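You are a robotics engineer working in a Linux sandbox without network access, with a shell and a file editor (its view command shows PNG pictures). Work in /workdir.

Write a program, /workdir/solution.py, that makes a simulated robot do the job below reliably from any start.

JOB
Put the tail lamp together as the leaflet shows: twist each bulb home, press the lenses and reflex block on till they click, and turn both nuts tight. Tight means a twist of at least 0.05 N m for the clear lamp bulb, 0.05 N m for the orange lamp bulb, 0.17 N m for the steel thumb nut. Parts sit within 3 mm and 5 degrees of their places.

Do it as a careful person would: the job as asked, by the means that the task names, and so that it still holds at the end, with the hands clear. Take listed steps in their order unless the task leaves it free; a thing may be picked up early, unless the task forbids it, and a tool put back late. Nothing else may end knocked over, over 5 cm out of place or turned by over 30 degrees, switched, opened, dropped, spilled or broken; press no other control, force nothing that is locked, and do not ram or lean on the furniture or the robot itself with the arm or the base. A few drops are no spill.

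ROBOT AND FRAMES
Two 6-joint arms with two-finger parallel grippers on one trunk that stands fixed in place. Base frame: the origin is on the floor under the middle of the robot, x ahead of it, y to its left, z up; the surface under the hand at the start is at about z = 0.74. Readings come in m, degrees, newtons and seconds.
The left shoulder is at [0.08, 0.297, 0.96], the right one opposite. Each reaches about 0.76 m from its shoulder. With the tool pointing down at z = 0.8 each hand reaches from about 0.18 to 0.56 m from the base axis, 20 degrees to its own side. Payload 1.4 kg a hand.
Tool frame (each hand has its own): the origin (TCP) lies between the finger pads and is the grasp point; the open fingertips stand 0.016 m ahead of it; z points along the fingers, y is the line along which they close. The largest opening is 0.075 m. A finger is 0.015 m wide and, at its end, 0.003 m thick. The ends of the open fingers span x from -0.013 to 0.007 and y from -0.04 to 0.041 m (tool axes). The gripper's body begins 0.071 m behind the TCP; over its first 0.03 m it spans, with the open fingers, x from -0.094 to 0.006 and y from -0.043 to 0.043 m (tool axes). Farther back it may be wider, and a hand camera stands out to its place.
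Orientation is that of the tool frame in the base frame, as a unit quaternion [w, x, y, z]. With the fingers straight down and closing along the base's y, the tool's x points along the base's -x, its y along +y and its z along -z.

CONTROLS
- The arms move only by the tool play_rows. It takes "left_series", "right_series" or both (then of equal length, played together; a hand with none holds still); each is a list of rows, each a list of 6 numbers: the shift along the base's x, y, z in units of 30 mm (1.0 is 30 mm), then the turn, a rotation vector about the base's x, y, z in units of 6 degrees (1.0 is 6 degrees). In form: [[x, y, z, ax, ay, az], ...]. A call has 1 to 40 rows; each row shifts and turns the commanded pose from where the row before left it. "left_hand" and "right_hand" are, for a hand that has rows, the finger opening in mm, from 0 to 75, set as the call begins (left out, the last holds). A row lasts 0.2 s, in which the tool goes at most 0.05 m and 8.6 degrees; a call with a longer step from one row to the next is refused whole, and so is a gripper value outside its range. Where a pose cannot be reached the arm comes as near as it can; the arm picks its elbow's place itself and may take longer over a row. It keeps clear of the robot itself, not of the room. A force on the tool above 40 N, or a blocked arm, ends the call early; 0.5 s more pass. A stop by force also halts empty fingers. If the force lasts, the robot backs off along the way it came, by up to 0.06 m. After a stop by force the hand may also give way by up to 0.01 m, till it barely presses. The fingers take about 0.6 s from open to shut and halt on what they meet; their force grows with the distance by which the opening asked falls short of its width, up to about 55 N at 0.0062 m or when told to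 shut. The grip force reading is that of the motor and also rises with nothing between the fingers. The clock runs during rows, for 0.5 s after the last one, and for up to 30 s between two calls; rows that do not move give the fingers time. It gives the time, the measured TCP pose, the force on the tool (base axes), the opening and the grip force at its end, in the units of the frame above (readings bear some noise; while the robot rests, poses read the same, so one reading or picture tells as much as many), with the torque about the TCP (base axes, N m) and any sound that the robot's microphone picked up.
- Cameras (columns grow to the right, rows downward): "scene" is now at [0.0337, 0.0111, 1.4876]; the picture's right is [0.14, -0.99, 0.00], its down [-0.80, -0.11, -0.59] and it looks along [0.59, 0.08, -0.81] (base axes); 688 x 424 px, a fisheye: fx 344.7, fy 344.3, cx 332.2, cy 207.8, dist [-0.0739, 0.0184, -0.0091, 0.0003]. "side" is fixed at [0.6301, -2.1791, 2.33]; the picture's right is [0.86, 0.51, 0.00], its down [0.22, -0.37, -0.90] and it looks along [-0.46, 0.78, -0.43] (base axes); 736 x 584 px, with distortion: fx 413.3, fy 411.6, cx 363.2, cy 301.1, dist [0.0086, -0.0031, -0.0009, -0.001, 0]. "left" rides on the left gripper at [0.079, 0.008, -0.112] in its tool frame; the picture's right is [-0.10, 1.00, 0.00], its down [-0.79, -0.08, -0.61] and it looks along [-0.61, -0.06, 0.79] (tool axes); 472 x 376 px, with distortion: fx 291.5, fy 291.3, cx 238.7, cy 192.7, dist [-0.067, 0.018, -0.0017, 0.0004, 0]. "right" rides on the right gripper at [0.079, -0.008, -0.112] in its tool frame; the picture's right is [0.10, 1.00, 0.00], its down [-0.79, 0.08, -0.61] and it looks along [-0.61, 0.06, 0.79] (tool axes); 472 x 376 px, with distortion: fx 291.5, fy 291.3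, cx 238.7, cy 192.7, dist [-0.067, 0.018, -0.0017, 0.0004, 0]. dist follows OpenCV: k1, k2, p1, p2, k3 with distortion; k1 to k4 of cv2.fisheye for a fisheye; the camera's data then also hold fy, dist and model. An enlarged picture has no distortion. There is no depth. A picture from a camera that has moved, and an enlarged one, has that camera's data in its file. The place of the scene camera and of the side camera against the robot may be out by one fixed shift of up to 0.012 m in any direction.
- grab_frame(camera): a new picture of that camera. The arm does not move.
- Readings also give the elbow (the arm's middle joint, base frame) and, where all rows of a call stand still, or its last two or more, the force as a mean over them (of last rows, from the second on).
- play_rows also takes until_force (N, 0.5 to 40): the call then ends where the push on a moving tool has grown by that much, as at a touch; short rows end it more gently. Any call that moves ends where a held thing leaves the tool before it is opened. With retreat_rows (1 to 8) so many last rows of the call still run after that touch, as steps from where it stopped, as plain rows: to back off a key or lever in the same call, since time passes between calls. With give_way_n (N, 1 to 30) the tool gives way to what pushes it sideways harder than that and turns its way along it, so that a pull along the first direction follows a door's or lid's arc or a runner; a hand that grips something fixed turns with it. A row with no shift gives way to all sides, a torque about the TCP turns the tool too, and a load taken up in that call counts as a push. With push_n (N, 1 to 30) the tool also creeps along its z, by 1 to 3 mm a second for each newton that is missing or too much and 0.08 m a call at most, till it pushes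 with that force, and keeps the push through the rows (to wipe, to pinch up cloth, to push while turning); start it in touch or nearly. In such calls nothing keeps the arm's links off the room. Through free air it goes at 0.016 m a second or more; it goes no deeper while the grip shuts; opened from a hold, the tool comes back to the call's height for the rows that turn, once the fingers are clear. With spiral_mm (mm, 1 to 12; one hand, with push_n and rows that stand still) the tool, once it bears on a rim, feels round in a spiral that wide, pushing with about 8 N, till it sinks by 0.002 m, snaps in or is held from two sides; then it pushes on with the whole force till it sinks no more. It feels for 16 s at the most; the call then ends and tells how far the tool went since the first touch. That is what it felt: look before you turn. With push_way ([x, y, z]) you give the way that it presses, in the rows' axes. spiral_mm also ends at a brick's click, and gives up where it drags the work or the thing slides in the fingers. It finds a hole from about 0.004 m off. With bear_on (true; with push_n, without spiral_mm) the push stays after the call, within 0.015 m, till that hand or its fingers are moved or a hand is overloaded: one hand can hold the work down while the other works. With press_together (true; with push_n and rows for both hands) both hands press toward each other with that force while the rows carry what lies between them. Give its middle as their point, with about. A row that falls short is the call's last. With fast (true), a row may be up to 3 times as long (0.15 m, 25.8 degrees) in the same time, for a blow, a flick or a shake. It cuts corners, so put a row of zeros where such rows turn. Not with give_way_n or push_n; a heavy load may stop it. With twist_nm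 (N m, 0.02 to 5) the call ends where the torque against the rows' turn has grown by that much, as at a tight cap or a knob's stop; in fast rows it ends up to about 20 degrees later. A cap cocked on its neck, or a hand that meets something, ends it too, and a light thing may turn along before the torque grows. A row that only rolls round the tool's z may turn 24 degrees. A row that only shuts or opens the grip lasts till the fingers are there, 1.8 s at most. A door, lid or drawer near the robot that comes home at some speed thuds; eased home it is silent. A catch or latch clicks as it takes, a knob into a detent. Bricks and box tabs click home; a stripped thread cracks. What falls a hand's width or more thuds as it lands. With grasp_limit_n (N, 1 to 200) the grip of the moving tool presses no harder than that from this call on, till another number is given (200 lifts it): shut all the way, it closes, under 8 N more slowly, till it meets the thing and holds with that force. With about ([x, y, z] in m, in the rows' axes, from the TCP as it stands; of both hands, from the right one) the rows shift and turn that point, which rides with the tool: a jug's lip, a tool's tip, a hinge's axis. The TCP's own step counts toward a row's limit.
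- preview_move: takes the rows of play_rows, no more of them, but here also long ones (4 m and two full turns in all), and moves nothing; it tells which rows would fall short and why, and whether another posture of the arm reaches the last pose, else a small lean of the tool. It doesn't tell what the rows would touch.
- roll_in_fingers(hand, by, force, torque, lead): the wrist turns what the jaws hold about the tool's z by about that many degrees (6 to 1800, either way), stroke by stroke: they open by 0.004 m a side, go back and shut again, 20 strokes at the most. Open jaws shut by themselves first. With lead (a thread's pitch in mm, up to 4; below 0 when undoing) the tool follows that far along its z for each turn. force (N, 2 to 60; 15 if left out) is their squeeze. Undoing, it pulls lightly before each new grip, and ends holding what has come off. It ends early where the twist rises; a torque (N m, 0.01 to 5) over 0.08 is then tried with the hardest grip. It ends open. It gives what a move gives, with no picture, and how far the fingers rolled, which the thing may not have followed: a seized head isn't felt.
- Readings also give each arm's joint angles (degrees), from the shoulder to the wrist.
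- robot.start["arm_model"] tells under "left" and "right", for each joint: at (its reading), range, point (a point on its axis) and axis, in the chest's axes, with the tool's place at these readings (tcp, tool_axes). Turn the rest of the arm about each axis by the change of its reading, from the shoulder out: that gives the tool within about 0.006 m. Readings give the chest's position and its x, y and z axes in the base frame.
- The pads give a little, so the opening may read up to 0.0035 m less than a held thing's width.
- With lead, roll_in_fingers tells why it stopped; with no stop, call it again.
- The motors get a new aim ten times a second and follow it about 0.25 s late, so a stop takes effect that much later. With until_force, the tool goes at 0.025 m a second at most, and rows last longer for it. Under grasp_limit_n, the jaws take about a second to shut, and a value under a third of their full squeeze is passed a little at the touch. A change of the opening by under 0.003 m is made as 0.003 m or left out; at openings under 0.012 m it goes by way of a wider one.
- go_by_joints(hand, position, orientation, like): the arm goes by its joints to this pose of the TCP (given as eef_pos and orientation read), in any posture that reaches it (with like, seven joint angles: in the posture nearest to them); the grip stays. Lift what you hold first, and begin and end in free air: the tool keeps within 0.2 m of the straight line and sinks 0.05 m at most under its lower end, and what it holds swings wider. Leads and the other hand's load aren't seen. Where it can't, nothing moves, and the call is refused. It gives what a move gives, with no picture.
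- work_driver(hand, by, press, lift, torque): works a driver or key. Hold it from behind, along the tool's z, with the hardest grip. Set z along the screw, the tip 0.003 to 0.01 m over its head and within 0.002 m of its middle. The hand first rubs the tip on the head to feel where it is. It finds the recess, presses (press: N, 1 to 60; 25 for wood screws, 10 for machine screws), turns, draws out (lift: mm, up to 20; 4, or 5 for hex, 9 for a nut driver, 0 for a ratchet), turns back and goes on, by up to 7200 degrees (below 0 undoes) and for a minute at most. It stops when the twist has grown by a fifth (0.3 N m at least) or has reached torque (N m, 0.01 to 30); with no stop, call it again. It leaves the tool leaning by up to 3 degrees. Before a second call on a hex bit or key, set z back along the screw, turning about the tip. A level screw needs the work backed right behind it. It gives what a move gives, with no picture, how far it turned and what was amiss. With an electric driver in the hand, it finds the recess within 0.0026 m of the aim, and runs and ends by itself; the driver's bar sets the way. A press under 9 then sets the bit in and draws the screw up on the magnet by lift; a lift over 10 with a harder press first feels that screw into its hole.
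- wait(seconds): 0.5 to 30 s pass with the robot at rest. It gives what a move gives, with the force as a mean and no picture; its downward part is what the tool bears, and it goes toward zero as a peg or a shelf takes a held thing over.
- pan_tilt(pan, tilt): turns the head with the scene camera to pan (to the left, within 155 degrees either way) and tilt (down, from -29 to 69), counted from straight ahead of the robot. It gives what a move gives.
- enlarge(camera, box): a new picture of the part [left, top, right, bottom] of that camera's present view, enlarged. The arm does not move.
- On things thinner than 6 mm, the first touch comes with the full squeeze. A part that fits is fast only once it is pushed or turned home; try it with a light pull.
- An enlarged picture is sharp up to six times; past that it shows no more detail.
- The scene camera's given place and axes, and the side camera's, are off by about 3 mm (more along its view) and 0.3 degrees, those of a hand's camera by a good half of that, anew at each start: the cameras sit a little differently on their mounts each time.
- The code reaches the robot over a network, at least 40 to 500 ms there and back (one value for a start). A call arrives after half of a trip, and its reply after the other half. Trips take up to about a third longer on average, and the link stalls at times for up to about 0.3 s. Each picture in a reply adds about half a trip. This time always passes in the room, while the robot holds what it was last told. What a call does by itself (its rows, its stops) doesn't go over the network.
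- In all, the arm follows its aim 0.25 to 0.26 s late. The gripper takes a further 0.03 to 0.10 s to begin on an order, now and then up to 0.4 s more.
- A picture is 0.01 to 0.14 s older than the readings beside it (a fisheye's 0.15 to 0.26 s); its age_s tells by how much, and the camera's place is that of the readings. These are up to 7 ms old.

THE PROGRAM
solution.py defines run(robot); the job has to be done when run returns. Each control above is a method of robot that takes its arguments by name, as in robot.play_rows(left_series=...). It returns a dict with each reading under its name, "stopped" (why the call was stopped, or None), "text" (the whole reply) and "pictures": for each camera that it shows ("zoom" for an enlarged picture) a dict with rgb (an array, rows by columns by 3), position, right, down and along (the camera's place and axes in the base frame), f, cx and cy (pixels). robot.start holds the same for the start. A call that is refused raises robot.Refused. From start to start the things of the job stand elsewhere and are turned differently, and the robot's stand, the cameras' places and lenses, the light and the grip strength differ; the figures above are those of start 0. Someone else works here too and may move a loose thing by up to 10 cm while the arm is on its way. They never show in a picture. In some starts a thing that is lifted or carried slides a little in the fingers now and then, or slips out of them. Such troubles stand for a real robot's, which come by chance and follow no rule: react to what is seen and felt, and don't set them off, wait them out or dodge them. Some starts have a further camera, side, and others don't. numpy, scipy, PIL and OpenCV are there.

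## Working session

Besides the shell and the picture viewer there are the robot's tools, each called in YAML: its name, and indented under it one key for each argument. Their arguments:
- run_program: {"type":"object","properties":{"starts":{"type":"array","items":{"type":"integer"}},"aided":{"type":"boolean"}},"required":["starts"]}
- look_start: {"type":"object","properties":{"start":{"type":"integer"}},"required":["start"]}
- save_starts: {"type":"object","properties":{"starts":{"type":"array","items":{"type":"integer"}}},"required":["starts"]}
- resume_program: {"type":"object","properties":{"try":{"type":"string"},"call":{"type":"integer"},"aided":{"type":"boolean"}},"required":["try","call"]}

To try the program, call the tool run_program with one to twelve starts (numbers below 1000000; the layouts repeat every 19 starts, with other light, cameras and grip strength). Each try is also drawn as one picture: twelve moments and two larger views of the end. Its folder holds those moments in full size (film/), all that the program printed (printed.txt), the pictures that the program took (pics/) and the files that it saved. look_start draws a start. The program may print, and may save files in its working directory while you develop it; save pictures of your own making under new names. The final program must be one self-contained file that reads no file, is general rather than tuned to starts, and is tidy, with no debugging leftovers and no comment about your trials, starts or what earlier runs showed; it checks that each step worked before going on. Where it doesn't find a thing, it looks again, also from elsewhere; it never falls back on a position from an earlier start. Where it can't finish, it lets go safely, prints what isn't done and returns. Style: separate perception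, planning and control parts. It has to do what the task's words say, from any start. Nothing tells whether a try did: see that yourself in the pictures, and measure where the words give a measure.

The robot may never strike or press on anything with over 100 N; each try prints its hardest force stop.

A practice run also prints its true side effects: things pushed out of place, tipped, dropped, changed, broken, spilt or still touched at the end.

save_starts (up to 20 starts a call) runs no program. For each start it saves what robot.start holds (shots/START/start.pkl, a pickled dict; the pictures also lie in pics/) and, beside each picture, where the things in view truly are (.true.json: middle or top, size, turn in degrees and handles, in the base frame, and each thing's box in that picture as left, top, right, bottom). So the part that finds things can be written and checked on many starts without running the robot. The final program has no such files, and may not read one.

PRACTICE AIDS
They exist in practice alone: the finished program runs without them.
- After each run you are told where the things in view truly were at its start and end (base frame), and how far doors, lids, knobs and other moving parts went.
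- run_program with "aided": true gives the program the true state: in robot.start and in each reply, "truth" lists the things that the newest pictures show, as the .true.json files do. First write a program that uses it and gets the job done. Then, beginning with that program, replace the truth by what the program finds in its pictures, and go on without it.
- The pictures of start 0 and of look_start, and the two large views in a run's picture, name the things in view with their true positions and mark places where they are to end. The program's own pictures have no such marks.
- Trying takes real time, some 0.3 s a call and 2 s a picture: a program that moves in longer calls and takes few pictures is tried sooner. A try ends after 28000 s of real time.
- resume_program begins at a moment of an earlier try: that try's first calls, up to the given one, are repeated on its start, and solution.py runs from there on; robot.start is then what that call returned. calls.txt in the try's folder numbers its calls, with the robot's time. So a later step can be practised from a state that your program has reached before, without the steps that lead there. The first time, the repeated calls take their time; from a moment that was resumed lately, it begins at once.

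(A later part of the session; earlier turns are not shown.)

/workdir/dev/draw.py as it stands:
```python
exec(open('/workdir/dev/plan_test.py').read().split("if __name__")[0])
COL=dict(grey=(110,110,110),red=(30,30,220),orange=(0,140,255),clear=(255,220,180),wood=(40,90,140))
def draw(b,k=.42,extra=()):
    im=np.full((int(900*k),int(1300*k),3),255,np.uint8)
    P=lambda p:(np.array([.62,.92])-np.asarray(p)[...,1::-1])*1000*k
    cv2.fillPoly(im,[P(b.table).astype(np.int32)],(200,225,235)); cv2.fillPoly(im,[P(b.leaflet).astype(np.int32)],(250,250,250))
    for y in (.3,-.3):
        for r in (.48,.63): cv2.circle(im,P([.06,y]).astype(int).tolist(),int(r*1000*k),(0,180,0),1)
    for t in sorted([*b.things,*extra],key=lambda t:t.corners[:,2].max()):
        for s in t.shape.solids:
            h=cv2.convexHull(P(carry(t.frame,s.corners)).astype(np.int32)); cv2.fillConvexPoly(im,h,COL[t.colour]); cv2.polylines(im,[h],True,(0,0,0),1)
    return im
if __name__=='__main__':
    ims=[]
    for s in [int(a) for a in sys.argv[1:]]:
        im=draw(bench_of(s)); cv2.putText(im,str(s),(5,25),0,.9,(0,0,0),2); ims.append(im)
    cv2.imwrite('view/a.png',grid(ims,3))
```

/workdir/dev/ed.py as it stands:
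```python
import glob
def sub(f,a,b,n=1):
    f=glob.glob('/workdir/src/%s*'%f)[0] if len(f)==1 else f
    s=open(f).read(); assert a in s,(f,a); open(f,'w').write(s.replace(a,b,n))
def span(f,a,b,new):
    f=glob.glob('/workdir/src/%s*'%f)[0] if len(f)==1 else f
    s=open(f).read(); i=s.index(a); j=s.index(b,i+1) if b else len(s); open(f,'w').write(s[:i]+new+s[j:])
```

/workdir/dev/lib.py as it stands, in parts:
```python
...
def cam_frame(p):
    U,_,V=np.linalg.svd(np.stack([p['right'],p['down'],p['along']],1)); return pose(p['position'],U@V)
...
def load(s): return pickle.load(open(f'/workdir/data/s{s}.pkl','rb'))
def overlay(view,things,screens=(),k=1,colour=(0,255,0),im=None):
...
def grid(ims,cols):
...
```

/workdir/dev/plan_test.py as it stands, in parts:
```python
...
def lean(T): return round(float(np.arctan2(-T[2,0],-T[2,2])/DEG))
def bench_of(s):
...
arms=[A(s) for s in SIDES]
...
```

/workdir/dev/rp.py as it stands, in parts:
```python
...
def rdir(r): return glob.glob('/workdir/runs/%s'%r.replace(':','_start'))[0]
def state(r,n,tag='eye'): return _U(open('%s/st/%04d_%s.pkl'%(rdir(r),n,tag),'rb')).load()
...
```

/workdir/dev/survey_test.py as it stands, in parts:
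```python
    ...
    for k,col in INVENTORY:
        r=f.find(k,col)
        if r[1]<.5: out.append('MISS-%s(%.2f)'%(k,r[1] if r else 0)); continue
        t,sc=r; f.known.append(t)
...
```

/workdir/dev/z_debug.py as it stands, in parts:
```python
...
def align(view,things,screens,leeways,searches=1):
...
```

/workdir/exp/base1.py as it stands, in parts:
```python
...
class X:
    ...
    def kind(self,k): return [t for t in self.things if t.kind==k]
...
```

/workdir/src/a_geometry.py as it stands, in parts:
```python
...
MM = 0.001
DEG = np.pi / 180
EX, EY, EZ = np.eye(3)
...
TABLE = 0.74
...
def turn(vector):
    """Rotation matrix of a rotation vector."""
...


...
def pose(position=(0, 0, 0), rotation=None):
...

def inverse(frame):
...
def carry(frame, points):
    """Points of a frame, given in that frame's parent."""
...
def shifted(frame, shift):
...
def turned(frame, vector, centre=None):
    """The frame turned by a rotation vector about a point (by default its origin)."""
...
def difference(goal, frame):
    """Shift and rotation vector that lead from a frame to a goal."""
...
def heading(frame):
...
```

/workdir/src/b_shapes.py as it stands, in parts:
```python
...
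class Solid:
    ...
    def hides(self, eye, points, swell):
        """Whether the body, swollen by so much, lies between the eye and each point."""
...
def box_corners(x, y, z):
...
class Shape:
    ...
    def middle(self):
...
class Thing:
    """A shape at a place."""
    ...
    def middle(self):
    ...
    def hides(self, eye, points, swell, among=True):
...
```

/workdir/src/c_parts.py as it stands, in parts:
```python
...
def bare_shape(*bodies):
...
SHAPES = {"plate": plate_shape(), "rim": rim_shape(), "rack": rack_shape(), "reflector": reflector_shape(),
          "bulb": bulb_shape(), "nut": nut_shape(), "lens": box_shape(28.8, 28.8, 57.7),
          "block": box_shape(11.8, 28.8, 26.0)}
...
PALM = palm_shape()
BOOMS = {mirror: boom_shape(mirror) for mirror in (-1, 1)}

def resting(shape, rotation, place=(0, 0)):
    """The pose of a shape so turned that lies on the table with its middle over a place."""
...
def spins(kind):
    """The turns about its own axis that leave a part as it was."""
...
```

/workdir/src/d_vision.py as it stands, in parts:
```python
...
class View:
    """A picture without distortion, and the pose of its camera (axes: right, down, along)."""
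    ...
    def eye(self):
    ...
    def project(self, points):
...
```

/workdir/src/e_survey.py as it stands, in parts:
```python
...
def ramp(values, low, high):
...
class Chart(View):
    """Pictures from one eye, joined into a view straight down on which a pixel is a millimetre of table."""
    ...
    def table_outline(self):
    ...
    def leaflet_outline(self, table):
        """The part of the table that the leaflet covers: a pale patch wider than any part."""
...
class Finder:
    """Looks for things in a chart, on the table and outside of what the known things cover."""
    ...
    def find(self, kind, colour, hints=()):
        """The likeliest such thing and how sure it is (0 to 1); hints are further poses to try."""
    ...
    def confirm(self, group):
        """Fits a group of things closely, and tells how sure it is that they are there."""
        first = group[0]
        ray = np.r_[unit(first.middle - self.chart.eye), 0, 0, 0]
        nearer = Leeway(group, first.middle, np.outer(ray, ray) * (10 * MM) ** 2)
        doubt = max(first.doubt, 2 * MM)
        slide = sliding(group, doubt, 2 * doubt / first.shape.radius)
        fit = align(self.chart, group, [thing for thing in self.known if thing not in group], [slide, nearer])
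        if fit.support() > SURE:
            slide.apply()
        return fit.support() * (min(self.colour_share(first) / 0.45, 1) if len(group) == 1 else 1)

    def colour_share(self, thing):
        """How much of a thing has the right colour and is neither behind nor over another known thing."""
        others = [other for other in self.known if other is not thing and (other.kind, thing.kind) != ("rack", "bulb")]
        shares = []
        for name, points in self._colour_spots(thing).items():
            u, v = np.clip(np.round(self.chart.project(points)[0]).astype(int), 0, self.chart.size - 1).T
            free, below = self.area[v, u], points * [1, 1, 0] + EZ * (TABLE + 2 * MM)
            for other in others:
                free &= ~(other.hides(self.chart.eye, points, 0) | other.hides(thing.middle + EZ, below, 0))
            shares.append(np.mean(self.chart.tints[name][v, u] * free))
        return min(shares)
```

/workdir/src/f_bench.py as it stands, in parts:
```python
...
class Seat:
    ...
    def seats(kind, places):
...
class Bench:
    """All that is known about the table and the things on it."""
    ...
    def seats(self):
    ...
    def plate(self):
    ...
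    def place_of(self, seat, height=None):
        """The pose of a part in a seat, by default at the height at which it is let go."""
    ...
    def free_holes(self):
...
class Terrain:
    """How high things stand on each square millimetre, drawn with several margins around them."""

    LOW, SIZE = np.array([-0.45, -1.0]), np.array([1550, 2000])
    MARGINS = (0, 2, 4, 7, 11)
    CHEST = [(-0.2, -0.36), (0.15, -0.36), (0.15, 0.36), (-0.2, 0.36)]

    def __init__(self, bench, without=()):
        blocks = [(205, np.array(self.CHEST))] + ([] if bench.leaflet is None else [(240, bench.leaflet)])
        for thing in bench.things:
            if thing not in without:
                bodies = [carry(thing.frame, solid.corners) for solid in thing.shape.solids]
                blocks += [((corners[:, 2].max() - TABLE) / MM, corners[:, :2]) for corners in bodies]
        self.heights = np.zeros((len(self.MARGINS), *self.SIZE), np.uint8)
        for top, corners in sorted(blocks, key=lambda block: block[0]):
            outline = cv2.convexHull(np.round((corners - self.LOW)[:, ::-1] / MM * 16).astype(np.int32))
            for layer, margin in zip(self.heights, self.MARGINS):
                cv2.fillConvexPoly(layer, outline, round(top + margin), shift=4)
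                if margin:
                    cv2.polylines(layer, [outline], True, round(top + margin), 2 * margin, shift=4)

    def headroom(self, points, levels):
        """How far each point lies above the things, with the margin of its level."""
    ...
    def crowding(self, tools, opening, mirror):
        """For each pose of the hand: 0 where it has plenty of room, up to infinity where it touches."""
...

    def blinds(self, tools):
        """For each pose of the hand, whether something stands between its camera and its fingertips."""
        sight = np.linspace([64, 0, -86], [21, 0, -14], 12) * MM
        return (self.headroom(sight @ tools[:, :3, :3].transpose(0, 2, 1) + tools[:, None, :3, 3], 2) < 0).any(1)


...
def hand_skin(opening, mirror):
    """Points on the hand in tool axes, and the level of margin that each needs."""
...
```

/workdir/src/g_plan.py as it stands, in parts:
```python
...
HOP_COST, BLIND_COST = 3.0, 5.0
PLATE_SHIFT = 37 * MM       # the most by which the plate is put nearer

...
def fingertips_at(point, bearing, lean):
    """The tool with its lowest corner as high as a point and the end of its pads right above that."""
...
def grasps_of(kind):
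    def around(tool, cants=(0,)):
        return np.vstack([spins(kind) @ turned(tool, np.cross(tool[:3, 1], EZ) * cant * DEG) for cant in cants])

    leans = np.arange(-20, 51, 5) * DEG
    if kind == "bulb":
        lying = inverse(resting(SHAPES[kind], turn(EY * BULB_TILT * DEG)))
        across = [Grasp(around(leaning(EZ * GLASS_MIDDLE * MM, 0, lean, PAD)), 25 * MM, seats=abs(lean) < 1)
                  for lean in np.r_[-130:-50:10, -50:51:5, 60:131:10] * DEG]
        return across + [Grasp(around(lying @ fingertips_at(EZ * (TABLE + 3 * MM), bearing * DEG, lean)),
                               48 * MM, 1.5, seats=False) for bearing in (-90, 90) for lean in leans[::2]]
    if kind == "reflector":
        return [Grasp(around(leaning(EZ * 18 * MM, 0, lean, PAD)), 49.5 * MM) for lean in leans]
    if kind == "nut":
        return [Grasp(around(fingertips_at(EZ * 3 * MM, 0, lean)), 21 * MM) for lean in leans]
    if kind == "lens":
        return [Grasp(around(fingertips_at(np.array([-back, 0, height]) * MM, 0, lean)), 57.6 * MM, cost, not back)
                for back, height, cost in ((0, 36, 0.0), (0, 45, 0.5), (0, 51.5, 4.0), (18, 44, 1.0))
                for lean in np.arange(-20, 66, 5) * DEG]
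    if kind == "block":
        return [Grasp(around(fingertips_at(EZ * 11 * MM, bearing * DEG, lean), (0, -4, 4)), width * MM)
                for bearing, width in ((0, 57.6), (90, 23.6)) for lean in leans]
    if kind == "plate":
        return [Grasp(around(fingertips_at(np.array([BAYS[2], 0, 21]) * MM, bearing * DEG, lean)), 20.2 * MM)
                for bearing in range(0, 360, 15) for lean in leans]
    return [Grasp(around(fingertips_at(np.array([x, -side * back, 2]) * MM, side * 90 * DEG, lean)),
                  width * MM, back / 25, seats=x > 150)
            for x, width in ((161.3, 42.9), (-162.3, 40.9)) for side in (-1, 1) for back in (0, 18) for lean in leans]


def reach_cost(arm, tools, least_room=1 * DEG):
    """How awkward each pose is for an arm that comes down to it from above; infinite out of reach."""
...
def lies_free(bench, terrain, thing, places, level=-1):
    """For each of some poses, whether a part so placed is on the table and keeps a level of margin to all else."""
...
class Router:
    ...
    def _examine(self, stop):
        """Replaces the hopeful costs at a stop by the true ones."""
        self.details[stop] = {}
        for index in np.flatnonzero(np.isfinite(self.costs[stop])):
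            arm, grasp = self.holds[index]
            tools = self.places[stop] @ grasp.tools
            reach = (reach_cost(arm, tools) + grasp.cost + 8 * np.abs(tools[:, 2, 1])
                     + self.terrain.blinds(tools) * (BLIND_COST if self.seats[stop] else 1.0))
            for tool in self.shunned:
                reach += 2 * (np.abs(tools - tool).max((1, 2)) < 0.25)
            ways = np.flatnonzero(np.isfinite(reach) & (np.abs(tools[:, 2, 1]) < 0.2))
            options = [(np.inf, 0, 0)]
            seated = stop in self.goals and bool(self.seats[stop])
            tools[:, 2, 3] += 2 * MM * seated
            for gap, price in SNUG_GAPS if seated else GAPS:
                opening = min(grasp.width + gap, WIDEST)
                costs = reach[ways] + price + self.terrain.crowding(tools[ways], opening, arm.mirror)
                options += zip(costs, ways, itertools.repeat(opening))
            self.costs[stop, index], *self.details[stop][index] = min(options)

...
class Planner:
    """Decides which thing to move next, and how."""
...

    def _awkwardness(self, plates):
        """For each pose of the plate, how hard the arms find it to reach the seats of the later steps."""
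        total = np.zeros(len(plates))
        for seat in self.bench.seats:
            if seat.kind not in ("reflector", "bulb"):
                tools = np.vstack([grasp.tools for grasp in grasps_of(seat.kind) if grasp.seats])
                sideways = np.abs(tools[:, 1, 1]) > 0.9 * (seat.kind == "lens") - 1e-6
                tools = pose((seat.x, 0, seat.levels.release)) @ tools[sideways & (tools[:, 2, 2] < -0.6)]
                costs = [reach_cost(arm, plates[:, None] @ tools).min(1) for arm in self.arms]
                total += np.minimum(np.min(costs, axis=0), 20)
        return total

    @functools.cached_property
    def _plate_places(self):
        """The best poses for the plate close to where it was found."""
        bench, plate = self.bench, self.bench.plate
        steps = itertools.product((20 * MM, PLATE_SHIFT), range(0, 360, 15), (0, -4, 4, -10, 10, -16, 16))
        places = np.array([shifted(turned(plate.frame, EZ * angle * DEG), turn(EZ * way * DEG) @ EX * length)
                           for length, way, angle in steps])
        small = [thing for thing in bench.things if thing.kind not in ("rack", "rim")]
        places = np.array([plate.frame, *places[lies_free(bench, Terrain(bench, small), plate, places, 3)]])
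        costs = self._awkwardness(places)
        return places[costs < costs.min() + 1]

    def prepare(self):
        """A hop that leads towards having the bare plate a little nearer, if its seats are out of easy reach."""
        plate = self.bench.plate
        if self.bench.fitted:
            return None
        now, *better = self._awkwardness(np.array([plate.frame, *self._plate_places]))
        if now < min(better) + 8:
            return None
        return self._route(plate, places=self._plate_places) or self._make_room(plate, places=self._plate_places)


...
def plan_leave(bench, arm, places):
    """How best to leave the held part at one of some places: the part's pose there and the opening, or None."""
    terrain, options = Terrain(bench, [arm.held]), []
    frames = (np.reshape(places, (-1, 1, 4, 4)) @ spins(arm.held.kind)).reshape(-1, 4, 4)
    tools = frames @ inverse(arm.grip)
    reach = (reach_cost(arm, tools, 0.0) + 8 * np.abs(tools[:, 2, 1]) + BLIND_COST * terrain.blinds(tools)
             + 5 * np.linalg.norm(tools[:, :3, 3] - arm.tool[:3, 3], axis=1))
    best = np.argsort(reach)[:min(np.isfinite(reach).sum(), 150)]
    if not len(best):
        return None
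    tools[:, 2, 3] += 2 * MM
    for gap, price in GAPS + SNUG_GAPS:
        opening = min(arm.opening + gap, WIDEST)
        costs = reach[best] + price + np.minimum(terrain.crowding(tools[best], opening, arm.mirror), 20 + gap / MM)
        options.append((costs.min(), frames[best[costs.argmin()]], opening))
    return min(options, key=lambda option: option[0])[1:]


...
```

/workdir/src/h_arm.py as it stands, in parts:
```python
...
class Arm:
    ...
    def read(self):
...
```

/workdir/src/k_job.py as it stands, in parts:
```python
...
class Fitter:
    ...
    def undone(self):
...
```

View /workdir/view/a.png

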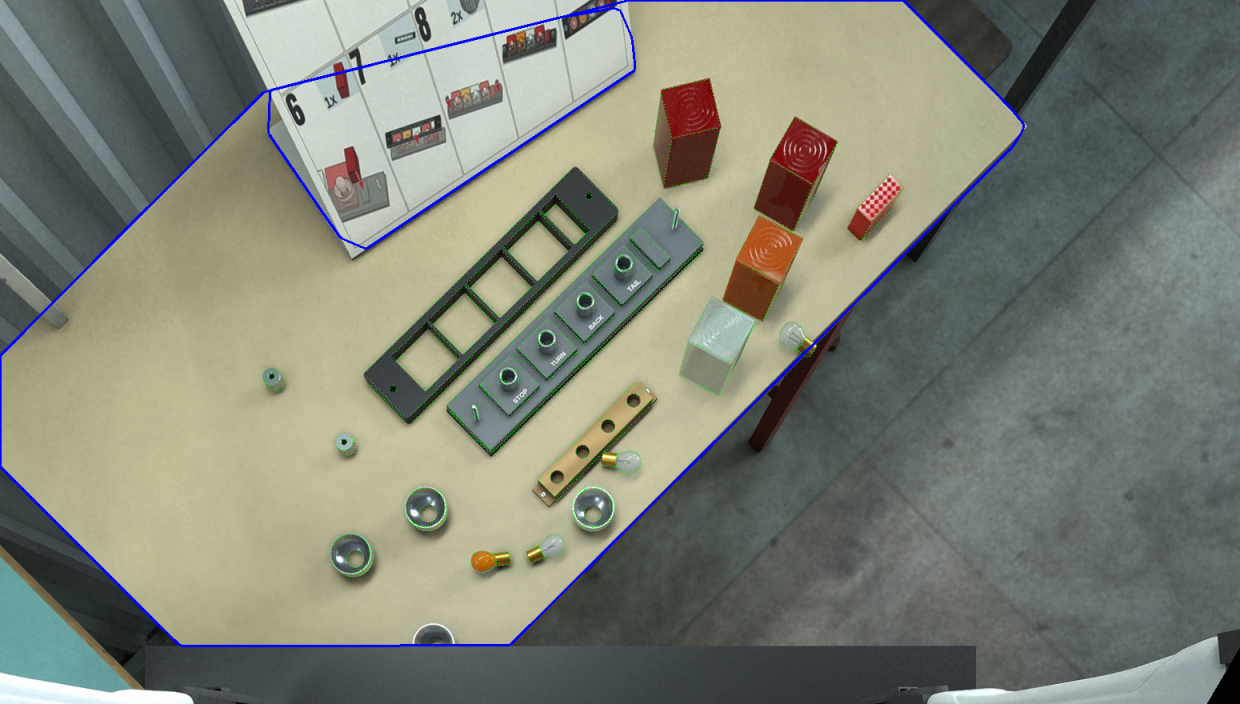

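```bash
cd /workdir && cat > dev/drift.py <<'E'
exec(open('/workdir/dev/rp.py').read())
for r in sys.argv[1:]:
    last=None; out=[]
    for p in sorted(glob.glob(rdir(r)+'/st/*_state.pkl')):
        n=int(os.path.basename(p)[:4]); f=state(r,n,'state')
        if not f.bench.plate: continue
        P=f.bench.plate.frame; u=[s for s in f.bench.seats if s.thing and not s.fast]
        if last is not None:
            d,w=difference(P,last)
            if np.linalg.norm(d)>1.5*MM or abs(w[2])>.7*DEG: out.append('%d %s(%.0f %.0f %.1f)'%(n,what,*d[:2]*1e3,w[2]/DEG))
        last=P; what='F-'+u[0].kind[:3] if u else f.undone()[0].kind[:3] if f.undone() else ''
    print(r,*out)
E
python dev/drift.py 031:41 031:46 031:47 031:54 031:70 031:74 031:42
```

```text
031:41 64 ref(-36 -9 -0.1) 102 ref(-9 -6 -0.2) 230 bul(-0 2 -0.2) 287 F-bul(-2 1 -2.1) 340 F-bul(1 3 -3.3) 396 F-bul(-2 1 -1.0) 734 blo(0 2 0.0)
031:46 44 ref(-36 -9 0.1) 84 ref(-12 0 -0.1) 124 ref(0 -8 0.6) 255 F-bul(0 3 0.2) 295 bul(-8 2 -4.5) 309 F-bul(0 1 -1.1) 743 len(-2 -5 0.1) 842 len(1 2 0.1) 882 len(1 3 -0.3) 1130 F-nut(0 2 -0.5)
031:47 82 ref(-36 -9 -0.2) 112 ref(-6 -5 -0.2) 273 F-bul(0 1 -1.7) 323 F-bul(-2 1 -1.7) 386 F-bul(-3 1 -0.8) 402 bul(-2 -0 -0.4) 1518 F-nut(0 3 -0.6)
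031:54 80 ref(-36 -10 4.1) 110 ref(-9 -8 -0.5) 271 F-bul(-1 3 -2.1) 299 bul(-0 2 -0.3) 349 F-bul(-2 1 -2.1) 436 F-bul(-1 1 -0.6)
031:70 385 F-bul(-2 0 -1.5) 460 F-bul(-1 0 -1.2) 855 F-nut(-0 0 -0.7) 895 nut(-1 0 0.3)
031:74 299 F-bul(-3 2 -2.2) 375 F-bul(-1 1 -1.2) 1048 F-nut(-4 2 2.2) 1063 nut(-1 2 -0.4)
031:42 234 F-bul(-2 1 -1.6) 275 bul(-1 2 -0.1) 291 F-bul(-1 0 -1.7) 357 F-bul(-1 0 -1.1) 958 F-nut(-0 -0 -0.8)
```

```bash
cd /workdir && python - <<'E'
exec(open('dev/ed.py').read())
sub('g','PLATE_SHIFT = 37 * MM       # the most by which the plate is put nearer','PLATE_SHIFTS = ((20 * MM, 0), (32 * MM, 0), (70 * MM, 16), (110 * MM, 18))      # to put it nearer, and the cost')
span('g','''        steps = itertools.product((20 * MM, PLATE_SHIFT)''','    def prepare','''        steps = list(itertools.product(PLATE_SHIFTS, range(0, 360, 15), (0, -4, 4, -10, 10, -16, 16)))
        places = np.array([plate.frame] + [shifted(turned(plate.frame, EZ * angle * DEG), turn(EZ * way * DEG) @ EX * length)
                                           for (length, _), way, angle in steps])
        small = [thing for thing in bench.things if thing.kind not in ("rack", "rim")]
        free = np.r_[True, lies_free(bench, Terrain(bench, small), plate, places[1:], 3)]
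        costs = self._awkwardness(places[free]) + np.array([0] + [step[0][1] for step in steps])[free]
        return places[free][costs < costs.min() + 1]

''')
sub('c','''BOOMS = {mirror''','''CHEST = Thing("chest", bare_shape(box_corners((-200, 150), (-360, 360), (0, 205))), pose(EZ * TABLE), 4 * MM)
BOOMS = {mirror''')
sub('f','''    CHEST = [(-0.2, -0.36), (0.15, -0.36), (0.15, 0.36), (-0.2, 0.36)]
''','')
sub('f','''        blocks = [(205, np.array(self.CHEST))] + ([] if bench.leaflet is None else [(240, bench.leaflet)])
        for thing in bench.things:''','''        blocks = [] if bench.leaflet is None else [(240, bench.leaflet)]
        for thing in [CHEST, *bench.things]:''')
sub('e','''        fit = align(self.chart, group, [thing for thing in self.known if thing not in group], [slide, nearer])''','''        screens = [thing for thing in [CHEST, *self.known] if thing not in group]
        fit = align(self.chart, group, screens, [slide, nearer])''')
sub('/workdir/dev/survey_test.py','r=f.find(k,col)\n',"bb=Bench(); bb.things=f.known; r=f.find(k,col,[bb.place_of(x) for x in bb.free_holes()] if k=='bulb' else [])\n")
E
python dev/survey_test.py 29 35; (python dev/plan_test.py 10 v; python dev/plan_test.py 3) & python dev/plan_test.py 8 9 16; wait
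```

```text
29 2.9s pl98 ri99 le96 le95 le92 bl88 le85 re92 re91 re83 MISS-reflector(0.46) ra91 bu92 bu88 bu86 bu75 nu91 nu73? [ 6.2 -0.7] [1.3 1.5] false [('nut', 0.55, [199.0, 167.0])]
35 2.7s pl95 ri96 le96 le94 le95 bl95 le95 re94 re90 re89 re87 ra92 bu93 bu88 bu85 bu83 nu76? nu72 [5.2 3.5] [2.7 2.2] false []
10 28s/7 19 |re MOVE-plate32 L15>15(2) L25>25(2) R35>35(3) NONE(TAIL reflector unseen) |bu L40>-40(4) |bu R40>-40(4) R-35>45(4) R30>30t R-35>45(3) |le R30>30(3) R35>35t L25>25(2) |le R60>60t L15>15(2) NONE(TAIL lens[0.79, -0.15]) |bl DRAG60 DRAG15 NONE(reflex block[0.66, -0.35]) |ri L5>5t R45>45(4) |nu L25>25(2) L5>5t R40>40(3)~80
8 34s/7 22 |re MOVE-lens335 MOVE-plate32.... |but. |but.t.~92t. |le.. |le. R60>60(17) |bl. |ri R50>50(5) |nu..~40
3 26s/6 22 |re MOVE-plate32.... |bu MOVE-lens120 R50>-30(7) |bu..t. |le. R50>50(12) |le. R50>50t L50>50(5) |bl. |rit. |nu.~76t.
9 23s/5 21 |re MOVE-nut269 MOVE-plate32... L50>50(4) |bu R10>10tE. |bu..t L-30>50(3) |le. L55>55(11) |le.t L55>55(6) |bl R35>35(8) |ri. |nu.~76 R50>50(4)
16 32s/6 24 |re MOVE-lens177 MOVE-plate32.... |but. |bu.t. L40>10tE. |le. R55>55(11) |le.t L55>55(6) |bl. |rit R40>40(8) |nu.~76t.
```

```bash
cd /workdir && cat > /tmp/r.py <<'E'
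exec(open('/workdir/dev/lib.py').read())
s=29; D=load(s); T=[r for r in D['R'] if r['tag']=='tile']; F=cam_frame(D['R'][0]['pic']); tr=pickle.load(open(f'data/t{s}.pkl','rb'))
print([(x['name'][-5:],x['centre']) for x in tr if 'refl' in x['name'] or 'red lens' in x['name']],F[:3,3]*1e3)
c=Chart([View(r['pic'],F) for r in T],(.12,-.85),(1.0,.7)); table=c.table_outline(); leaf=c.leaflet_outline(table); f=Finder(c,table,leaf,[])
ims=[]
for p in((.192,.154),(.196,.156),(.188,.154)):
    t=Thing('reflector',SHAPES['reflector'],resting(SHAPES['reflector'],np.eye(3),p)); print(f.confirm([t]),f.colour_share(t),t.middle*1e3)
    im=overlay(c,[t],[CHEST],k=5); u,v=(c.project(t.middle)[0]*5).astype(int); ims.append(im[v-180:v+100,u-200:u+200])
cv2.imwrite('view/a.png',grid(ims,3))
E
python /tmp/r.py
```

```text
[('ector', [0.351, 0.162, 0.751]), ('ector', [0.186, 0.153, 0.751]), ('ector', [0.295, 0.253, 0.751]), ('ector', [0.351, -0.04, 0.751]), (' lens', [0.791, -0.149, 0.769]), (' lens', [0.743, -0.278, 0.769]), ('block', [0.72, -0.383, 0.753])] [  26.6    0.  1479.1]
0.37113192402399503 0.1779608 [188.8 154.  751.3]
0.44290546362216654 0.21237679 [189.1 154.2 751.3]
0.3249764513613573 0.174965 [188.4 154.1 751.3]
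```

View /workdir/view/a.png

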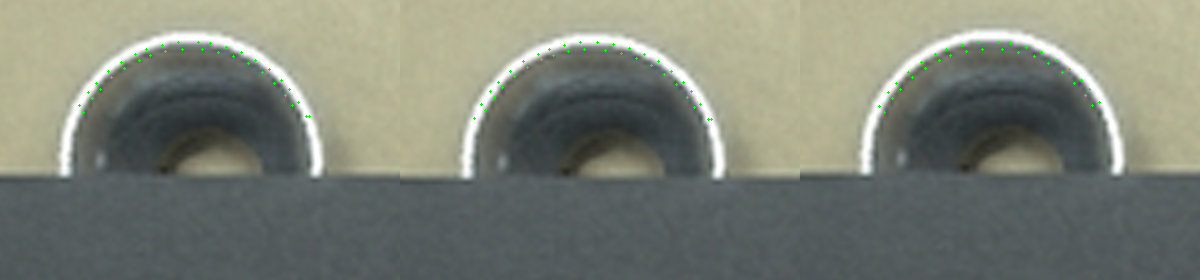

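```bash
cd /workdir && python - <<'E'
exec(open('dev/ed.py').read())
sub('c',', pose(EZ * TABLE), 4 * MM)',', pose(EZ * TABLE))')
sub('e','''            shares.append(np.mean(self.chart.tints[name][v, u] * free))''','''            in_view = max(np.mean(~CHEST.hides(self.chart.eye, points, 0)), 0.4)
            shares.append(np.mean(self.chart.tints[name][v, u] * free) / in_view)''')
sub('g','(32 * MM, 0)','(37 * MM, 0)')
sub('g','(18, 44, 1.0))','(18, 44, 1.0), (24, 44, 3.0))')
span('g','    def _awkwardness','    @functools.cached_property\n    def _plate_places','''    @functools.cached_property
    def _late_holds(self):
        """For each seat of the later steps: the tool's poses on the plate that clear the earlier parts, with costs."""
        model, holds = Bench(), []
        model.things = [self.bench.plate]
        for seat in model.seats:
            if seat.kind not in ("reflector", "bulb"):
                terrain, place = Terrain(model), model.place_of(seat, seat.levels.release + 2 * MM)
                grasps = [grasp for grasp in grasps_of(seat.kind) if grasp.seats]
                tools = np.vstack([inverse(model.plate.frame) @ place @ grasp.tools for grasp in grasps])
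                costs = np.hstack([grasp.cost + terrain.crowding(place @ grasp.tools, grasp.width + 4 * MM, 1)
                                   for grasp in grasps])
                holds.append((tools[np.isfinite(costs)], costs[np.isfinite(costs)]))
            model.things.append(Thing(seat.kind, SHAPES[seat.kind], model.place_of(seat, seat.levels.home)))
        return holds

    def _awkwardness(self, plates):
        """For each pose of the plate, how hard the arms find it to reach the seats of the later steps."""
        return sum(np.min([reach_cost(arm, plates[:, None] @ tools) + costs for arm in self.arms], (0, 2), initial=40)
                   for tools, costs in self._late_holds)

''')
sub('g','(70 * MM, 16), (110 * MM, 18))','(70 * MM, 24), (110 * MM, 26))')
E
python dev/survey_test.py 29; cat > /tmp/a.py <<'E'
exec(open('/workdir/dev/plan_test.py').read().split("if __name__")[0])
for s in range(19):
    b=bench_of(s); P=Planner(b,arms); t0=time.time(); pl=P._plate_places; a=P._awkwardness(np.array([b.plate.frame,*pl])); d,w=difference(pl[a[1:].argmin()],b.plate.frame)
    print(s,'%.0f>%.0f'%(a[0],a[1:].min()),d[:2]*1e3,round(w[2]/DEG),'%.0fs'%(time.time()-t0),end=' | ')
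E
python /tmp/a.py & python dev/plan_test.py 10 v; wait
```

```text
29 3.4s pl98 ri99 le96 le95 le92 bl88 le85 re92 re91 re89 re83 ra91 bu92 bu88 bu86 bu75 nu91 nu73? [ 6.  -0.6] [1.5 1.5] false []
0 6>4 [-35.7   9.6] 4 1s | 1 5>3 [-37.   0.] 0 1s | 2 5>3 [-37.   0.] 4 1s | 3 19>7 [-37.   0.] 0 1s | 4 6>3 [-37.   0.] 4 1s | 5 7>4 [-32.   18.5] 10 1s | 6 5>3 [-35.7  -9.6] 0 1s | 7 5>3 [-26.2 -26.2] 4 1s | 8 21>7 [-37.   0.] 0 1s | 9 60>8 [-37.   0.] -4 1s | 10 54>48 [-32.   18.5] 0 1s | 11 1>1 [-32.  -18.5] 4 1s | 12 6>4 [-35.7  -9.6] 4 1s | 13 1>1 [-32.  -18.5] 4 1s | 14 4>3 [-32.  -18.5] 4 1s | 15 1>1 [-32.  -18.5] 10 1s | 16 18>7 [-37.   0.] 0 1s | 17 5>3 [-37.   0.] 4 1s | 18 2>2 [-18.5 -32. ] -4 1s | 10 35s/9 19 |re L15>15(2) L30>30(3) R40>40(3) R50>50(7) |bu L30>-50(4) |bu R35>-45(5) R-35>45(4)~88 R30>30t R-35>45(3)~68 |le R35>35(3) R15>15t L40>40(6) |le R60>60t L20>20(2) NONE(TAIL lens[0.79, -0.15]) |bl DRAG60 DRAG15 NONE(reflex block[0.66, -0.35])!NONE |ri L5>5t R50>50(6) |nu L25>25(2) L5>5t R50>50(4)~20
```

```bash
cd /workdir && cat > /tmp/a.py <<'E'
exec(open('/workdir/dev/plan_test.py').read().split("if __name__")[0])
b=bench_of(10); P=Planner(b,arms); F=b.plate.frame; print(F[:3,3],heading(F)/DEG)
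small=[t for t in b.things if t.kind not in('rack','rim')]; T=Terrain(b,small)
for d in(0,70,110,150,190):
  for y in(0,-30):
   for a in(0,-10,-16):
    p=turned(F@pose((-d*MM,y*MM,0)),EZ*a*DEG)
    print(d,y,a,lies_free(b,T,b.plate,p,3)[0],np.array([np.min([reach_cost(arm,p@t)+c for arm in arms],initial=40) for t,c in P._late_holds]))
t,c=P._late_holds[4]; print([(lean(x),round(heading(x)/DEG),round(k,1)) for x,k in zip(t,c)][::3])
L=max((t for t in b.things if t.kind=='lens'),key=lambda t:t.middle[0]); print(L.middle*1e3,heading(L.frame)/DEG); T=Terrain(b,[L])
for g in grasps_of('lens'):
    tl=L.frame@g.tools; r=reach_cost(arms[1],tl); i=r.argmin()
    if np.isfinite(r[i]): print(g.cost,lean(tl[i]),r[i].round(1),T.crowding(tl[i:i+1],.066,-1))
E
python /tmp/a.py
```

```text
[ 0.6 -0.   0.7] -45.704604542492035
0 0 0 True [ 0.7  1.2  0.3  7.5 40.   2.4  0.3  1.5]
0 0 -10 False [ 0.7  1.3  0.4  7.3 40.   1.3  0.4  1.2]
0 0 -16 False [ 0.8  1.6  0.4  7.1 40.   1.1  0.4  1. ]
0 -30 0 True [ 0.5  1.1  0.2  7.2 40.   1.5  0.3  1.2]
0 -30 -10 True [ 0.6  1.2  0.3  7.  40.   1.   0.3  0.9]
0 -30 -16 False [ 0.6  1.3  0.4  6.9 40.   0.9  0.4  0.8]
70 0 0 True [ 0.3  0.6  0.1  1.4 40.   1.3  0.3  1.1]
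70 0 -10 False [ 0.3  0.7  0.1  1.6 40.   0.9  0.4  0.9]
70 0 -16 False [ 0.4  0.7  0.1  1.7 40.   0.7  0.3  0.7]
70 -30 0 True [ 0.2  0.5  0.1  1.1 40.   1.   0.3  0.9]
70 -30 -10 True [ 0.3  0.6  0.1  1.2 40.   0.7  0.3  0.7]
70 -30 -16 False [ 0.3  0.6  0.1  1.2 40.   0.5  0.3  0.5]
110 0 0 True [ 0.1  0.4  0.   0.8 40.   1.1  0.3  0.9]
110 0 -10 False [ 0.2  0.4  0.1  0.8 40.   0.7  0.3  0.7]
110 0 -16 False [ 0.2  0.4  0.1  0.8 40.   0.6  0.3  0.6]
110 -30 0 True [ 0.1  0.3  0.   0.7 40.   0.8  0.3  0.7]
110 -30 -10 True [ 0.1  0.4  0.   0.7 40.   0.5  0.4  0.5]
110 -30 -16 False [ 0.1  0.4  0.1  0.7 40.   0.4  0.3  0.4]
150 0 0 True [ 0.1  0.2  0.   0.5 40.   0.9  0.3  0.9]
150 0 -10 False [ 0.1  0.2  0.   0.5 40.   0.7  0.3  0.6]
150 0 -16 False [ 0.1  0.2  0.1  0.5 40.   0.5  0.3  0.5]
150 -30 0 True [ 0.   0.2  0.   0.5 40.   0.7  0.3  0.6]
150 -30 -10 False [ 0.1  0.2  0.   0.5 40.   0.5  0.3  0.4]
150 -30 -16 False [0.1 0.2 0.1 0.5 1.9 0.4 0.3 0.4]
190 0 0 True [ 0.   0.1  0.   0.3 40.   0.8  0.4  0.7]
190 0 -10 True [ 0.   0.1  0.   0.3 40.   0.5  0.3  0.5]
190 0 -16 True [ 0.1  0.1  0.1  0.3 40.   0.5  0.2  0.4]
190 -30 0 True [ 0.   0.1  0.   0.3 40.   0.6  0.3  0.5]
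190 -30 -10 False [ 0.   0.1  0.   0.3 40.   0.4  0.3  0.4]
190 -30 -16 False [0.  0.1 0.1 0.3 0.8 0.3 0.3 0.3]
[(-20, -180, np.float64(0.0)), (-15, -180, np.float64(0.0)), (-10, -180, np.float64(0.0)), (-5, -180, np.float64(0.0)), (0, -180, np.float64(0.0)), (5, -180, np.float64(0.0)), (10, -180, np.float64(0.7)), (15, -180, np.float64(2.2)), (30, 0, np.float64(2.2)), (35, -3, np.float64(2.2)), (40, -3, np.float64(0.7)), (45, -4, np.float64(0.0)), (50, -5, np.float64(0.0))]
[ 793.6 -149.8  768.9] 12.72345091103577
3.0 65 3.2 [inf]
```

```bash
cd /workdir && cat > /tmp/a.py <<'E'
exec(open('/workdir/dev/draw.py').read().split("if __name__=='__main__'")[0])
b=bench_of(10); P=Planner(b,arms); F=b.plate.frame
small=[t for t in b.things if t.kind not in('rack','rim')]; T=Terrain(b,small)
st=list(itertools.product(range(0,260,20),range(0,360,10),range(-60,61,5)))
pl=np.array([shifted(turned(F,EZ*a*DEG),turn(EZ*w*DEG)@EX*l*MM) for l,w,a in st]); fr=np.hstack([lies_free(b,T,b.plate,p,3) for p in np.array_split(pl,20)]); st=np.array(st)[fr]; pl=pl[fr]
a=np.hstack([P._awkwardness(p) for p in np.array_split(pl,20)])
for l in range(0,260,20):
    k=np.flatnonzero((st[:,0]==l)&(a<20)); print(l,[(*st[i,1:].tolist(),round(a[i])) for i in k[np.argsort(abs(st[k,2]))][:6]])
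L=max((t for t in b.things if t.kind=='lens'),key=lambda t:t.middle[0]); T=Terrain(b,[L,b.plate])
for back in(18,24):
 for h in(44,49):
  for ln in(60,65,68,70):
    tl=L.frame@spins('lens')@fingertips_at(np.array([-back,0,h])*MM,0,ln*DEG); r=reach_cost(arms[1],tl); i=r.argmin()
    if np.isfinite(r[i]): print(back,h,ln,r[i].round(1),T.crowding(tl[i:i+1],.066,-1),carry(tl[i],hand_skin(.066,-1)[0])[:,2].min()*1e3-740)
E
python /tmp/a.py
```

```text
0 []
20 []
40 []
60 []
80 []
100 []
120 []
140 []
160 []
180 []
200 [(150, 0, 5), (140, -5, 6), (140, -10, 5)]
220 [(140, 0, 4), (140, -5, 4), (140, 5, 5), (150, 5, 4), (140, -10, 3), (140, 10, 5)]
240 [(140, 0, 3), (140, -5, 2), (140, 5, 3), (140, -10, 2), (140, 10, 3)]
18 44 68 3.2 [inf] 6.286983647326792
18 44 70 3.0 [inf] 0.5004508026465828
18 49 68 3.2 [inf] 11.286983647326792
18 49 70 3.0 [inf] 5.5004508026466965
24 44 65 3.2 [inf] 15.050715811069722
24 44 68 2.8 [inf] 6.286983647326792
24 44 70 2.8 [inf] 0.5004508026465828
24 49 65 3.3 [inf] 20.050715811069722
24 49 68 2.8 [inf] 11.286983647326792
24 49 70 2.7 [inf] 5.5004508026466965
```

```bash
cd /workdir && python - <<'E'
exec(open('dev/ed.py').read())
sub('g','(70 * MM, 24), (110 * MM, 26))','(110 * MM, 22), (220 * MM, 26))')
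sub('g','(24, 44, 3.0)','(24, 48, 3.0)')
sub('g','for lean in np.arange(-20, 66, 5) * DEG]','for lean in np.r_[-20:66:5, 68] * DEG]')
sub('g','''                     + self.terrain.blinds(tools) * (BLIND_COST if self.seats[stop] else 1.0))''','''                     + self.terrain.blindness(tools) * (BLIND_COST if self.seats[stop] else 1.0))''')
sub('g','BLIND_COST * terrain.blinds(tools)','BLIND_COST * terrain.blindness(tools)')
span('f','    def blinds','@functools.cache\ndef skin_of','''    def blindness(self, tools):
        """For each pose of the hand: 1 if something hides the fingertips from its camera, a little if that looks level."""
        sight = np.linspace([64, 0, -86], [21, 0, -14], 12) * MM @ tools[:, :3, :3].transpose(0, 2, 1)
        hidden = (self.headroom(sight + tools[:, None, :3, 3], 2) < 0).any(1)
        return np.maximum(hidden, 0.3 * ramp(sight[:, 0, 2], 25 * MM, 8 * MM))


''')
E
python dev/plan_test.py 10 v & python dev/plan_test.py 8 9; wait
```

```text
8 38s/7 20 |re MOVE-plate37.... |bu. |bu.t.t. |le. R45>45(10) |le.t L45>45(7) |bl. |ri R50>50(9) |nu..~76
10 54s/11 23 |re L0>0t L0>0t MOVE-plate220 L0>0(2) L0>0(2) L5>5(2) R50>50(9) |bu L40>-40(3) |bu R40>-40(4) R-35>45(4) R30>30t L40>-40(3) |le R30>30(3) R35>35t L0>0(2) |le R60>60t L0>0(2) NONE(TAIL lens[0.79, -0.15]) |bl DRAG60 R45>45t L10>10(9) |ri L10>10t R40>40(3) |nu L-5>-5(2) L25>25(2)
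9 33s/7 23 |re MOVE-lens94 MOVE-nut269 MOVE-plate37... L50>50(6) |bu R10>0tE. |bu..t. |le. R55>55(13) |le.t L55>55(7) |bl R35>35(7) |rit. |nu.~76.
```

```bash
cd /workdir; ls; ls src dev; wc -l src/*; ls runs | tail -12
```

```text
data
dev
exp
old
pics
runs
shots
solution.py
src
start0
view
dev:
armfit.py
build.py
bundle.py
dbg.py
draw.py
drift.py
ed.py
fingerfit.py
fit0.py
layouts.py
lg
lib.py
mont.py
montage0.py
plan_test.py
play.py
plot.py
pshapes.py
pt
reach.py
rect.py
replay.py
rp.py
sum.sh
survey_test.py
t.py
z_debug.py

src:
a_geometry.py
b_shapes.py
c_parts.py
d_vision.py
e_survey.py
f_bench.py
g_plan.py
h_arm.py
i_eyes.py
j_skills.py
k_job.py
   156 src/a_geometry.py
   208 src/b_shapes.py
   156 src/c_parts.py
   220 src/d_vision.py
   232 src/e_survey.py
   180 src/f_bench.py
   392 src/g_plan.py
   221 src/h_arm.py
   207 src/i_eyes.py
   261 src/j_skills.py
   136 src/k_job.py
  2369 total
030_start32
030_start36
030_start51
030_start55
031_start41
031_start42
031_start46
031_start47
031_start52
031_start54
031_start70
031_start74
```

```bash
cd /workdir; cat src/k_job.py
```

```text
# =============================================================================
# The job
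# =============================================================================

PATIENCE = 30       # attempts in a row that make no further part fast, before giving up
# For parts that are twisted: the opening between strokes, the stroke wanted, and the most that they may need.
TWISTS = {"bulb": (34 * MM, 110 * DEG, 300 * DEG), "nut": (30 * MM, 200 * DEG, 4000 * DEG)}


class Fitter:
    """Works through the leaflet's steps."""

    def __init__(self, robot):
        self.link, self.bench = Link(robot), Bench()
        self.overseer = Overseer(self.link, self.bench)
        self.hands = [Hand(self.link, self.bench, side) for side in SIDES]
        self.arms = [hand.arm for hand in self.hands]
        self.uncalibrated, self.troubled = list(self.hands), []
        self.planner = Planner(self.bench, self.arms)

    def undone(self):
        return [seat for seat in self.bench.seats if not seat.fast]

    def work(self):
        fewest, idle = len(self.undone()), 0
        while self.undone() and idle < PATIENCE:
            self.attempt(self.advance)
            if self.link.has_heard("pop"):      # a catch has let go, and it could be any of them
                for seat in self.bench.seats:
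                    seat.fast &= not seat.clicked
            idle = 0 if len(self.undone()) < fewest else idle + 1
            fewest = min(fewest, len(self.undone()))

    def leave(self):
        """Lets go of everything and takes the hands clear."""
        for hand in self.troubled:
            self.attempt(hand.withdraw)
        for hand in self.hands:
            self.attempt(hand.park)

    def attempt(self, action):
        try:
            action()
        except Mishap as mishap:
            print(f"Mishap: {mishap}.")
            self.troubled = [hand for hand in self.hands if not hand.parked]

    def advance(self):
        """Does the next thing that there is to do."""
        step = next(step for step in self.bench.steps if self.undone()[0] in step)
        filled = [seat for seat in step if seat.thing and not seat.fast]
        if self.troubled:
            self.troubled.pop().withdraw()
        elif not self.bench.plate:
            self.park()
            self.overseer.look_anew()
            if not self.bench.plate:
                raise Mishap("the back plate is not to be seen")
        elif self.uncalibrated:
            self.hand_of(self.uncalibrated[-1].arm).calibrate()
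            self.uncalibrated.pop()
        elif filled:
            self.fasten(filled[0])
        else:
            self.fetch([seat for seat in step if not seat.thing])

    def park(self):
        for hand in self.hands:
            hand.park()

    def hand_of(self, arm):
        """The hand of an arm, with the other one out of its way."""
        hand, other = sorted(self.hands, key=lambda hand: hand.arm is not arm)
        other.park()
        return hand

    def fetch(self, seats):
        """Makes one move towards filling one of these seats."""
        self.park()
        self.overseer.take_stock()
        move = self.planner.prepare() or self.planner.next_move(seats)
        if move is None:
            self.overseer.look_anew()
            raise Mishap(f"no part for the {seats[0].name} is in sight and in reach")
        if isinstance(move, Drag):
            self.hand_of(move.arm).drag(move)
        else:
            self.make_hop(move)

    def make_hop(self, hop):
        hand = self.hand_of(hop.arm)
        self.planner.shunned.append(hop.thing.frame @ hop.take)
        hand.pick(hop)
        self.planner.shunned[-1] = hop.place @ hop.leave
        if hop.seat is None:
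            hand.put_down([hop.place])
        else:
            hand.insert(hop.seat)
        if hop.seat in self.bench.seats:
            hop.seat.thing = hop.thing
            hand.check_seated(hop.seat, hop.seat.levels.rest)
        self.planner.shunned.pop()

    def fasten(self, seat):
        if seat.kind in TWISTS:
            self.twist_home(seat)
        elif seat.kind in ("lens", "block"):
            self.press_home(seat)
        seat.fast = True

    def twist_home(self, seat):
        opening, wanted, most = TWISTS[seat.kind]
        stroke = plan_stroke(self.bench, self.arms, seat.thing, opening, wanted)
        if stroke is None:
            raise Mishap(f"there is no room to turn the {seat.name}")
        hand = self.hand_of(stroke.arm)
        hand.twist(seat, stroke, most)
        hand.check_seated(seat, seat.levels.home)

    def press_home(self, seat):
        thing = seat.thing
        plan = plan_press(self.bench, self.arms, thing, carry(thing.frame, EZ * thing.shape.corners[:, 2].max()))
        if plan is None:
            raise Mishap(f"there is no room to press the {seat.name}")
        seat.clicked |= self.hand_of(plan[0]).press(plan[1])
        if not seat.clicked:
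            raise Mishap(f"the {seat.name} does not click")
        thing.frame = self.bench.place_of(seat, seat.levels.home)


def run(robot):
    fitter = Fitter(robot)
    fitter.work()
    fitter.leave()
    undone = ", ".join(seat.name for seat in fitter.undone())
    print(f"Not done: {undone}." if undone else "The tail lamp is put together.")
```

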